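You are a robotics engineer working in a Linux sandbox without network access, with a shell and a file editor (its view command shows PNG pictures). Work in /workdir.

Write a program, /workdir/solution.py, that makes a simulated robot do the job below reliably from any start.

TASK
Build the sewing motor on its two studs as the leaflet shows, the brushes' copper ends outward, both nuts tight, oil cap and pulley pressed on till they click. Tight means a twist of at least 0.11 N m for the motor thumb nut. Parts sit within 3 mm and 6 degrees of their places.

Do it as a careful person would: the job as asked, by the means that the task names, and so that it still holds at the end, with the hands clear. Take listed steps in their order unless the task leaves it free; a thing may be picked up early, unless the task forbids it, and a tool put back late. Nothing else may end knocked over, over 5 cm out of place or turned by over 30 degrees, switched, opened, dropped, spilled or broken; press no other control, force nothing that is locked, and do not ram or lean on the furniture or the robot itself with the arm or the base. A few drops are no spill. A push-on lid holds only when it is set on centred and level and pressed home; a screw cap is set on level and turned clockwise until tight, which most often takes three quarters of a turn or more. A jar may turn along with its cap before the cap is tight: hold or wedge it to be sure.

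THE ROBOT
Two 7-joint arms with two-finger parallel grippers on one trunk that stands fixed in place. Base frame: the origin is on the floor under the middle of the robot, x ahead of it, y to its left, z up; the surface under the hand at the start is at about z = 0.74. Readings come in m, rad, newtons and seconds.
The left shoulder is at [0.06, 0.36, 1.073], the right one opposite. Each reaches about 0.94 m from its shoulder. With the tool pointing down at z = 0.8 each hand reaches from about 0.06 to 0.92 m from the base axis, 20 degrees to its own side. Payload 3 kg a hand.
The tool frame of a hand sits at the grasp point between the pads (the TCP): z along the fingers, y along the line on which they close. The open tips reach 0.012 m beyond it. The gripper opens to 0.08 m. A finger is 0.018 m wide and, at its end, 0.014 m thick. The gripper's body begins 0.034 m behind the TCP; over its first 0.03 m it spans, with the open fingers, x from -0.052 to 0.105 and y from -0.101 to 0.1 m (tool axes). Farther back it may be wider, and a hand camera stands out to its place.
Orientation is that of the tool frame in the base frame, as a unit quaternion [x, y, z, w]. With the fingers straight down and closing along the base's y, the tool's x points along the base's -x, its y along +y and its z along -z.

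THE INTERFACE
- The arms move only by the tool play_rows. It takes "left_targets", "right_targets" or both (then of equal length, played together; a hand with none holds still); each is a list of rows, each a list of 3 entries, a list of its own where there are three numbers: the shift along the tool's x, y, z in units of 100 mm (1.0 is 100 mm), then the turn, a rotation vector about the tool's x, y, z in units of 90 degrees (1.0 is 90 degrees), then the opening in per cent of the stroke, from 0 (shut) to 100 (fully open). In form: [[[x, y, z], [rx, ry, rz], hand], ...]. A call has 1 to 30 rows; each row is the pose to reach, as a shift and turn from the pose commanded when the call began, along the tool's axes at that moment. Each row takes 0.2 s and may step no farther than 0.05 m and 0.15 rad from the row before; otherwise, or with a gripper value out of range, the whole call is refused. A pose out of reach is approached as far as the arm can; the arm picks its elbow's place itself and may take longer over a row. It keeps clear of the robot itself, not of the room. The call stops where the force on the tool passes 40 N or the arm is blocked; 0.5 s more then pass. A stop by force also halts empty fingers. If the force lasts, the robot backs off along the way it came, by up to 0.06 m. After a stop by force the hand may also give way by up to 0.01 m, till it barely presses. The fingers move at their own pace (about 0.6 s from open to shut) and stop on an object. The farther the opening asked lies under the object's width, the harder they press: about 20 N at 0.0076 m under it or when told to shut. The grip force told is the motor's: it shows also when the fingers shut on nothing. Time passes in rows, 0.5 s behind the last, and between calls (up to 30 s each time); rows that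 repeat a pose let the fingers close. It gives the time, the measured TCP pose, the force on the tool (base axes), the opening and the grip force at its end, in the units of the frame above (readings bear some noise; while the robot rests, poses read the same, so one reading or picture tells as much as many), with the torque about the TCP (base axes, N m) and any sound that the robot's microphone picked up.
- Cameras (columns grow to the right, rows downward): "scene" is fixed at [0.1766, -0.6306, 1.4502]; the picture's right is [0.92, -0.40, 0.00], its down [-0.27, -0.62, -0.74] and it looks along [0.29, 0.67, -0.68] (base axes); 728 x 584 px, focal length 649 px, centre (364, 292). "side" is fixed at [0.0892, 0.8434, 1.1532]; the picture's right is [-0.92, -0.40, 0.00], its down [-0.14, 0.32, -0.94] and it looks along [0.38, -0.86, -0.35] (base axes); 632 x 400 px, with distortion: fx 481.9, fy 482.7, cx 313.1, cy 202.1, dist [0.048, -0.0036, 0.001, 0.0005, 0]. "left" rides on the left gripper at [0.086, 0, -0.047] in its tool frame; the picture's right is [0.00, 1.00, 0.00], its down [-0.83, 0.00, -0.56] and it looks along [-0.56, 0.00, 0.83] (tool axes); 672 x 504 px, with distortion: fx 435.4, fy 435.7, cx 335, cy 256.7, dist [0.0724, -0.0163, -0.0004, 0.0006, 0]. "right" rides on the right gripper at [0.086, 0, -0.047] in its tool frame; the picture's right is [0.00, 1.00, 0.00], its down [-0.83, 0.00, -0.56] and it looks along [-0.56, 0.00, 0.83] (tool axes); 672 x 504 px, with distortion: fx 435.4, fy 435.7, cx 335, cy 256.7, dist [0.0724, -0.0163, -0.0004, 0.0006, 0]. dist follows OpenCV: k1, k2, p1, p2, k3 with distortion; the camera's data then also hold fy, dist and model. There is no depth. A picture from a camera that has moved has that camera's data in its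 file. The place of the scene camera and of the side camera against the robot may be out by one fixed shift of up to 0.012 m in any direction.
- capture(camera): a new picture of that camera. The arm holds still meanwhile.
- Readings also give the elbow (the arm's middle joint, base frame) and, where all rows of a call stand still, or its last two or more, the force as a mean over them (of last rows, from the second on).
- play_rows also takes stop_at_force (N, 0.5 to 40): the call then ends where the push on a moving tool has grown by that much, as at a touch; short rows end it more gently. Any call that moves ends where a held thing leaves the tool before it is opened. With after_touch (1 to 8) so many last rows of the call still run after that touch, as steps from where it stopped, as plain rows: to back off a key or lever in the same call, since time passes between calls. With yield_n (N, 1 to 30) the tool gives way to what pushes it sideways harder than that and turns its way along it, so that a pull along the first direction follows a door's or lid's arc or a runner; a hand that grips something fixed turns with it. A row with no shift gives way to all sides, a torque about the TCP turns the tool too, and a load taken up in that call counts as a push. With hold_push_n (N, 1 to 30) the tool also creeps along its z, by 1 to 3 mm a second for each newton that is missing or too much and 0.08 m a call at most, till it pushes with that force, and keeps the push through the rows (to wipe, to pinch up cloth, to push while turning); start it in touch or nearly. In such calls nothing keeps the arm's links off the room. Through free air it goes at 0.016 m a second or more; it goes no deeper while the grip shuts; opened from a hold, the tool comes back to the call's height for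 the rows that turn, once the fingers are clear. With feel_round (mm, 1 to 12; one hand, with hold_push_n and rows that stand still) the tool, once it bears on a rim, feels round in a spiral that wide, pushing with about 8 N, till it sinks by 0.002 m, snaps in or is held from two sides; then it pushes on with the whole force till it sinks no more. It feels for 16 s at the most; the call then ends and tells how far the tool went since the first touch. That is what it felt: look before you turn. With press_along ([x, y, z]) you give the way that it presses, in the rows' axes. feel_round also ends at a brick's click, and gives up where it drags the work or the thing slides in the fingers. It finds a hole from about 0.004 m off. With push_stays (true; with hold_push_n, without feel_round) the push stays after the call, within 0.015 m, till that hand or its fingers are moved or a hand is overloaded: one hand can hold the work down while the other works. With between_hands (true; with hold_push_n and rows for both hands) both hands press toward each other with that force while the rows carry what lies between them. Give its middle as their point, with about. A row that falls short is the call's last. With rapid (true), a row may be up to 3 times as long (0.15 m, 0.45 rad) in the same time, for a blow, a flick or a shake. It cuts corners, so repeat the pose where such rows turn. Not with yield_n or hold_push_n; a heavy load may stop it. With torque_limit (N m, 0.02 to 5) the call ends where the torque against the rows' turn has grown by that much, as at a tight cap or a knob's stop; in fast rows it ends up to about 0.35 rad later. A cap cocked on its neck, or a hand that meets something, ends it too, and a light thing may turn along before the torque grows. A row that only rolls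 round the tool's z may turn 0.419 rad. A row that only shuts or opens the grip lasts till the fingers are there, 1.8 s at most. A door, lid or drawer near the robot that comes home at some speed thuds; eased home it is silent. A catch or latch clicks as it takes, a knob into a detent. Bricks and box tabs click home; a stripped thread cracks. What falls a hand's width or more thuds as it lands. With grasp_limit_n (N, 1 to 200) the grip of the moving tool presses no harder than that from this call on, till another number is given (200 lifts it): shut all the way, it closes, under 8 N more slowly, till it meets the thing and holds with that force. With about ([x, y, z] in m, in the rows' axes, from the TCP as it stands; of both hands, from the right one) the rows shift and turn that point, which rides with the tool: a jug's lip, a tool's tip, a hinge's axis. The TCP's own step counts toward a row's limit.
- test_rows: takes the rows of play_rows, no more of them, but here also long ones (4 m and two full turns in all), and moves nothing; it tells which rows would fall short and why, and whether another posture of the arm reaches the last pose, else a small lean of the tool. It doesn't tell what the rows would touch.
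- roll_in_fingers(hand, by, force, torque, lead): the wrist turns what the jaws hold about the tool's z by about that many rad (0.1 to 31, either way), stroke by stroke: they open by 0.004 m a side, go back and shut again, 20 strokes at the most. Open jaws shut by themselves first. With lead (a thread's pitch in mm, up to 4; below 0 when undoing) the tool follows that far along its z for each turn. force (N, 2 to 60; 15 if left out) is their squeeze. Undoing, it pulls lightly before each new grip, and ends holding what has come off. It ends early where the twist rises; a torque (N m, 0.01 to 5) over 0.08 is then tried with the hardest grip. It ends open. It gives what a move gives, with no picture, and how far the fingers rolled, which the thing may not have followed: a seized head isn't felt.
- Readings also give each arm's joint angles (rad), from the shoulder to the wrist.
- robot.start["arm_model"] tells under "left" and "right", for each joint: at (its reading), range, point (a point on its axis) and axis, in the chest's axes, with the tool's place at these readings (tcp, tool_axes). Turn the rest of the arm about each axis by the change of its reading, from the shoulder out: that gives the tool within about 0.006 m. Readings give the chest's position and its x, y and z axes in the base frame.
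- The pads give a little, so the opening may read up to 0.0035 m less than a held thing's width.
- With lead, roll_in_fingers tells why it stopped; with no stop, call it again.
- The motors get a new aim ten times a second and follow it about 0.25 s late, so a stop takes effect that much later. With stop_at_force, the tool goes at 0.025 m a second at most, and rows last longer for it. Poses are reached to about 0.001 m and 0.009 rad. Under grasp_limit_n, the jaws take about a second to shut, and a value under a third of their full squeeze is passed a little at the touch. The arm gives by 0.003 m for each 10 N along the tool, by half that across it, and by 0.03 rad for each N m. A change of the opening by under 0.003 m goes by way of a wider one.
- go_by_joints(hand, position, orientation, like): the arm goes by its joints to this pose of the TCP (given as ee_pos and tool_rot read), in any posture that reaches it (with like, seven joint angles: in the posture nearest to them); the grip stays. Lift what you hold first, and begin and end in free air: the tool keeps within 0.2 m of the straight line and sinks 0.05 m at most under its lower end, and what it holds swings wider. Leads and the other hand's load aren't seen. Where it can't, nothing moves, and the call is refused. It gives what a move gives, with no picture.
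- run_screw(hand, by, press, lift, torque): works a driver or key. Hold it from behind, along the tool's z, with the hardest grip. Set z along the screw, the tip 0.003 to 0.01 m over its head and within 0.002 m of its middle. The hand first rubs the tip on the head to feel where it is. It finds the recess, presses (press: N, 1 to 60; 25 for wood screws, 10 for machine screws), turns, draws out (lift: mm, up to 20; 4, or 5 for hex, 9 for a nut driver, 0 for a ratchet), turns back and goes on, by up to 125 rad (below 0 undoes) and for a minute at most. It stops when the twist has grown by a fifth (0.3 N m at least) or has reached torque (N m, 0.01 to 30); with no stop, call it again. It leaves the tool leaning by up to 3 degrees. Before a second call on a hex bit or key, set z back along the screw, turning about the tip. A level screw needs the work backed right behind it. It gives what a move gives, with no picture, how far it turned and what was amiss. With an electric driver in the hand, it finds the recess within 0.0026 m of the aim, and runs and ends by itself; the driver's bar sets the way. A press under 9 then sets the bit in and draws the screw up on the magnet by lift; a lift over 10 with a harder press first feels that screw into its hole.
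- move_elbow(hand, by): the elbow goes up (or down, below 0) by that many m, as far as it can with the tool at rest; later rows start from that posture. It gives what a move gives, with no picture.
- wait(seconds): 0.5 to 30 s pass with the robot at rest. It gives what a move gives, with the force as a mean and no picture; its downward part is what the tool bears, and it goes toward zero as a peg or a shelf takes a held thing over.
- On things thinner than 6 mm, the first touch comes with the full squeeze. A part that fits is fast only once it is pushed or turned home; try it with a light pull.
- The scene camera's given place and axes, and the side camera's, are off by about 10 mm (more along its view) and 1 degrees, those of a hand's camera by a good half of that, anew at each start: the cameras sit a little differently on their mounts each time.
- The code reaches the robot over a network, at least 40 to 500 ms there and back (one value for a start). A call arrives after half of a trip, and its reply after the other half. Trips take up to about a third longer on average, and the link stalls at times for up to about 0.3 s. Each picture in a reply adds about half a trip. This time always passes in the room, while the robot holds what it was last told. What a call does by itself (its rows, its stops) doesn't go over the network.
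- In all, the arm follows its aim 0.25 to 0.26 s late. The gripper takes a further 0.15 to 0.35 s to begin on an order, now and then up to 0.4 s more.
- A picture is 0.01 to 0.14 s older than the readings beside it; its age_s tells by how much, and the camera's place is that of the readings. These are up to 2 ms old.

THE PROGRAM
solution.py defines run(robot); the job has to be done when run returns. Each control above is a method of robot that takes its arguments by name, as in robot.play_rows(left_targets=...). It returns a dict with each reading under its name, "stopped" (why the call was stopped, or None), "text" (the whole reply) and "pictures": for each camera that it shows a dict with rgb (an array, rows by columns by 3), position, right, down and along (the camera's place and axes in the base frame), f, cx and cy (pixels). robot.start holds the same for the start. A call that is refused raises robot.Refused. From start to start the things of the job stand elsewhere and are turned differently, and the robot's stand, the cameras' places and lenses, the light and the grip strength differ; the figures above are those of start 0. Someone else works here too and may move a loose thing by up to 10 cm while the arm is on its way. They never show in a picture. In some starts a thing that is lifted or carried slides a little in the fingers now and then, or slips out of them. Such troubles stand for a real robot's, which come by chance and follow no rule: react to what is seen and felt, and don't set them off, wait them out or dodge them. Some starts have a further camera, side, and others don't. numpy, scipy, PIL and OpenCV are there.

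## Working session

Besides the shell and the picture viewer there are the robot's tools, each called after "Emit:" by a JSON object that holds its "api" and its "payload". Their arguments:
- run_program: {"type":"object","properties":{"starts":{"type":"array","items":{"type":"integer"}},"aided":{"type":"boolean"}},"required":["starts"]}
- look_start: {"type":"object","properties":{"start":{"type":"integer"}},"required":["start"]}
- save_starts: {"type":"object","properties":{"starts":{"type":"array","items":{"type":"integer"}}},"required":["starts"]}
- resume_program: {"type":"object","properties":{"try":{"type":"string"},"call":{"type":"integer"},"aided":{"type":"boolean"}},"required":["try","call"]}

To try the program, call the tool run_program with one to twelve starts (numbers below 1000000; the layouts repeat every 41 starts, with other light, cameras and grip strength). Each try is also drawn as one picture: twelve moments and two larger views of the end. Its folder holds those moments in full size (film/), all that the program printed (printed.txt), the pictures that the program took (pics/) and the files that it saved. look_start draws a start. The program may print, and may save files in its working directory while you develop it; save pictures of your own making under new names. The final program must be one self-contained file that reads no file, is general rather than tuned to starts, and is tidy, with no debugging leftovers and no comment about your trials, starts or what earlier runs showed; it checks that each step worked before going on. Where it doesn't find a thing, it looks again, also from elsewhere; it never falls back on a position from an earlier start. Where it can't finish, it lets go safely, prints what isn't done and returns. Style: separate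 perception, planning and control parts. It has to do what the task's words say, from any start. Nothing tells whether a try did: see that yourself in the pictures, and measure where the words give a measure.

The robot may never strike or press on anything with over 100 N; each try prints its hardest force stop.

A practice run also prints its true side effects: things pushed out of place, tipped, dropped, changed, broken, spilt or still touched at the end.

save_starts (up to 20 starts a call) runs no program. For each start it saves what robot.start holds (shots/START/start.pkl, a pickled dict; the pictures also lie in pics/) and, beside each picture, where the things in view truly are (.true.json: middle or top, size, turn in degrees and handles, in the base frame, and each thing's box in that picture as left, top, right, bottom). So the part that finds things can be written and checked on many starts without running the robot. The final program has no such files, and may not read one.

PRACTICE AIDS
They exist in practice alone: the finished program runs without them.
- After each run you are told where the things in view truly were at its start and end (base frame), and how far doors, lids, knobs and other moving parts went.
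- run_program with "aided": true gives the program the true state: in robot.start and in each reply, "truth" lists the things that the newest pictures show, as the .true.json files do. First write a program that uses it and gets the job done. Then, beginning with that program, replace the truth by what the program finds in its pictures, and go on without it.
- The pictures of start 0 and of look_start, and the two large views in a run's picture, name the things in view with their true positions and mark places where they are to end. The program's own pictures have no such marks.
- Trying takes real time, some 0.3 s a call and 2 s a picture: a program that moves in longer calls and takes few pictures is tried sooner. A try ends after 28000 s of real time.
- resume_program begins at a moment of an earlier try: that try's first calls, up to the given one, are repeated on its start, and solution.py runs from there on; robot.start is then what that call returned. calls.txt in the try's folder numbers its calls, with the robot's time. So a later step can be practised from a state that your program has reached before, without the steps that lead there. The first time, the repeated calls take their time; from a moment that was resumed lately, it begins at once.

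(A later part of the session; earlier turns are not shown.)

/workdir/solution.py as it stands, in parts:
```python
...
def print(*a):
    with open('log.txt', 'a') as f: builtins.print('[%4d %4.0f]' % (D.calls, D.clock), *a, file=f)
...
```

Emit:
{"api": "run_program", "payload": {"starts": [404,394], "aided": true}}

```text
start 404: the program ran to its end; ended at 933 s after 765 calls; force stops 0; side effects: mo nut is still touched; picture: runs/044_start404/film.png
truly, at the start (base frame, m): lower end shield middle [0.34, 0.017, 0.825], turned 99.0 degrees; bearing bush middle [0.442, 0.225, 0.759], turned 93.0 degrees; felt oil wick middle [0.38, 0.176, 0.761], turned -90.0 degrees; bearing bush middle [0.447, 0.043, 0.759], turned -157.0 degrees; felt oil wick middle [0.38, -0.196, 0.761], turned -90.0 degrees; brush plate middle [0.559, -0.003, 0.76], turned -87.0 degrees; carbon brush middle [0.588, 0.088, 0.758], turned -110.0 degrees; carbon brush middle [0.339, 0.127, 0.758], turned 136.0 degrees; field stack middle [0.513, 0.175, 0.776], turned 173.0 degrees; armature middle [0.532, -0.074, 0.769], turned -171.0 degrees; cooling fan middle [0.46, -0.135, 0.762], turned -90.0 degrees; thrust washer middle [0.46, -0.205, 0.763], turned -90.0 degrees; upper end shield middle [0.341, -0.373, 0.764], turned 90.0 degrees; stud sleeve middle [0.38, -0.26, 0.761], turned -90.0 degrees; stud sleeve middle [0.38, -0.32, 0.761], turned -90.0 degrees; oil cap middle [0.526, -0.372, 0.757], turned -29.0 degrees
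truly, at the end (base frame, m): lower end shield middle [0.34, 0.017, 0.825], turned 99.0 degrees; bearing bush middle [0.34, 0.017, 0.877], turned 155.0 degrees; brush plate middle [0.34, 0.017, 0.802], turned -81.0 degrees; field stack middle [0.34, 0.017, 0.834], turned 99.0 degrees; armature middle [0.341, 0.017, 0.84], turned 23.0 degrees; upper end shield middle [0.34, 0.017, 0.864], turned 99.0 degrees; stud sleeve middle [0.344, -0.009, 0.882], turned -35.0 degrees; stud sleeve middle [0.336, 0.044, 0.882], turned -43.0 degrees; oil cap middle [0.34, 0.017, 0.882], turned -78.0 degrees; motor thumb nut middle [0.336, 0.042, 0.932], turned 103.0 degrees; motor thumb nut middle [0.343, -0.26, 0.759], turned -13.0 degrees; sewing motor board middle [0.475, -0.01, 0.753], turned -90.0 degrees; folded red t-shirt middle [0.415, 0.7, 0.771], turned -89.0 degrees; sewing motor leaflet middle [0.769, 0.072, 0.873], turned -91.0 degrees

start 394: the program ran to its end; ended at 847 s after 697 calls; force stops 0; side effects: mo nut is still touched; picture: runs/044_start394/film.png
truly, at the start (base frame, m): lower end shield middle [0.633, 0.037, 0.825], turned -93.0 degrees; bearing bush middle [0.458, 0.281, 0.759], turned -9.0 degrees; felt oil wick middle [0.43, 0.176, 0.761], turned -90.0 degrees; bearing bush middle [0.471, -0.084, 0.759], turned 123.0 degrees; felt oil wick middle [0.43, -0.196, 0.761], turned -90.0 degrees; brush plate middle [0.519, -0.007, 0.76], turned -111.0 degrees; carbon brush middle [0.387, 0.072, 0.758], turned -156.0 degrees; carbon brush middle [0.395, 0.117, 0.758], turned -130.0 degrees; field stack middle [0.552, 0.347, 0.776], turned -2.0 degrees; armature middle [0.444, 0.017, 0.769], turned -148.0 degrees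; cooling fan middle [0.51, -0.135, 0.762], turned -90.0 degrees; thrust washer middle [0.51, -0.205, 0.763], turned -90.0 degrees; upper end shield middle [0.589, -0.197, 0.764], turned -24.0 degrees; stud sleeve middle [0.43, -0.26, 0.761], turned -90.0 degrees; stud sleeve middle [0.43, -0.32, 0.761], turned -90.0 degrees; oil cap middle [0.553, -0.398, 0.757], turned 84.0 degrees
truly, at the end (base frame, m): lower end shield middle [0.632, 0.039, 0.825], turned -92.0 degrees; bearing bush middle [0.632, 0.038, 0.877], turned 137.0 degrees; brush plate middle [0.631, 0.038, 0.802], turned -92.0 degrees; carbon brush middle [0.649, 0.037, 0.803], turned -92.0 degrees; field stack middle [0.631, 0.038, 0.834], turned -92.0 degrees; armature middle [0.632, 0.038, 0.84], turned 164.0 degrees; upper end shield middle [0.632, 0.038, 0.864], turned -92.0 degrees; stud sleeve middle [0.631, 0.012, 0.882], turned -65.0 degrees; stud sleeve middle [0.632, 0.065, 0.882], turned -14.0 degrees; oil cap middle [0.632, 0.038, 0.882], turned 23.0 degrees; motor thumb nut middle [0.633, 0.065, 0.898], turned 94.0 degrees; motor thumb nut middle [0.408, -0.365, 0.759], turned -16.0 degrees; belt pulley middle [0.467, -0.341, 0.76], turned 123.0 degrees; sewing motor board middle [0.525, -0.01, 0.753], turned -90.0 degrees; sewing motor leaflet middle [0.828, 0.009, 0.873], turned -96.0 degrees; folded red t-shirt middle [0.465, 0.7, 0.771], turned -89.0 degrees
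```

```bash
cd /workdir; cp dev/sol_043.py solution.py; grep -n "!!\|##" runs/044_start404/log.txt runs/044_start394/log.txt | cut -c1-330 | head -20; echo; tail -25 runs/044_start404/log.txt | cut -c1-200 | head -12; echo; grep " nut \(turn\|back\)" runs/044_start394/log.txt | cut -c1-210 | head -70
```

```text
    if time.time() - D.t0 > D.limit: print('REAL TIME OUT'); raise SystemExit
                                                             ^^^^^^^^^^^^^^^^
SystemExit

[ 763  932] END real 1500 cpu 46
[ 767  932]   true sewing motor board [ -48.6 -128.7    1. ] tilt 0 yaw 171
[ 767  932]   true motor thumb nut [-273.7   42.3    7. ] tilt 0 yaw -112
[ 767  932]   true folded red t-shirt [ 661.6 -185.4   19. ] tilt 0 yaw 172
[ 767  932]   true bearing bush [ 0.1  0.1 32. ] tilt 0 yaw -86
[ 767  932]   true felt oil wick [ 0.1  0.1 35. ] tilt 0 yaw -161
[ 767  932]   true brush plate [ 0.1  0.1 50. ] tilt 0 yaw 180
[ 767  932]   true carbon brush [ 0.7 16.2 51. ] tilt 0 yaw -0

[ 687  826]     nut back dt3.0 d [0.9 1.1 0.6] ang0.16 w16.7 F [ 2.81  2.55 -0.23] T [ 0.07  0.04 -0.07] J [ 0.48  0.7   0.2   1.5  -0.15  0.96 -1.68] 
[ 688  828]     nut turn dt2.5 d [-2.   1.4  1.2] ang0.30 w16.7 F [-6.4  3.3  2.9] T [-0.02  0.   -0.02] J [ 0.73  0.69 -0.12  1.51  0.1   0.95 -0.07] 
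[ 689  832]     nut back dt3.8 d [0.4 1.4 1. ] ang0.12 w16.9 F [ 1.63  1.86 -0.06] T [-0.01  0.03 -0.02] J [ 0.47  0.7   0.21  1.5  -0.17  0.96 -1.67] 
[ 690  835]     nut turn dt2.6 d [-3.   1.6  1.5] ang0.13 w16.9 F [-6.9  0.6  2.8] T [ 0.   -0.11  0.  ] J [ 0.72  0.68 -0.1   1.51  0.08  0.95 -0.06] 
[ 691  839]     nut back dt4.0 d [-0.2  1.3  0.1] ang0.41 w17.0 F [ 1.2   2.52 -0.16] T [-0.01 -0.02 -0.06] J [ 0.45  0.7   0.23  1.5  -0.17  0.96 -1.66] 
[ 692  842]     nut turn dt3.4 d [-2.7  1.8  0.9] ang0.46 w17.0 F [-9.7  0.9  2.3] T [ 0.09  0.11 -0.02] J [ 0.71  0.69 -0.09  1.5   0.07  0.96 -0.05] 
[ 693  846]     nut back dt4.2 d [0.4 1.  1.1] ang0.33 w16.8 F [ 1.35  1.57 -0.23] T [ 0.   -0.01 -0.01] J [ 0.45  0.7   0.24  1.5  -0.19  0.96 -1.66] 
[ 694  846]     nut turn dt0.0 d [0.4 1.  1.9] ang100.24 w16.8 F [ 1.35  1.57 -0.23] T [ 0.   -0.01 -0.01] J [ 0.45  0.7   0.24  1.5  -0.19  0.96 -1.66] 
```

```bash
cd /workdir; cmp solution.py runs/043_start404/solution.py && echo "identical to the version run in the last unaided batch"; grep -c "development hooks\|pickle\|log.txt" solution.py; python -c "import solution; print(callable(solution.run))"; rm -rf __pycache__
```

```text
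identical to the version run in the last unaided batch
0
True
```

```bash
cd /workdir; cmp solution.py runs/043_start404/solution.py && echo "solution.py is the validated final version"
```

```text
solution.py is the validated final version
```

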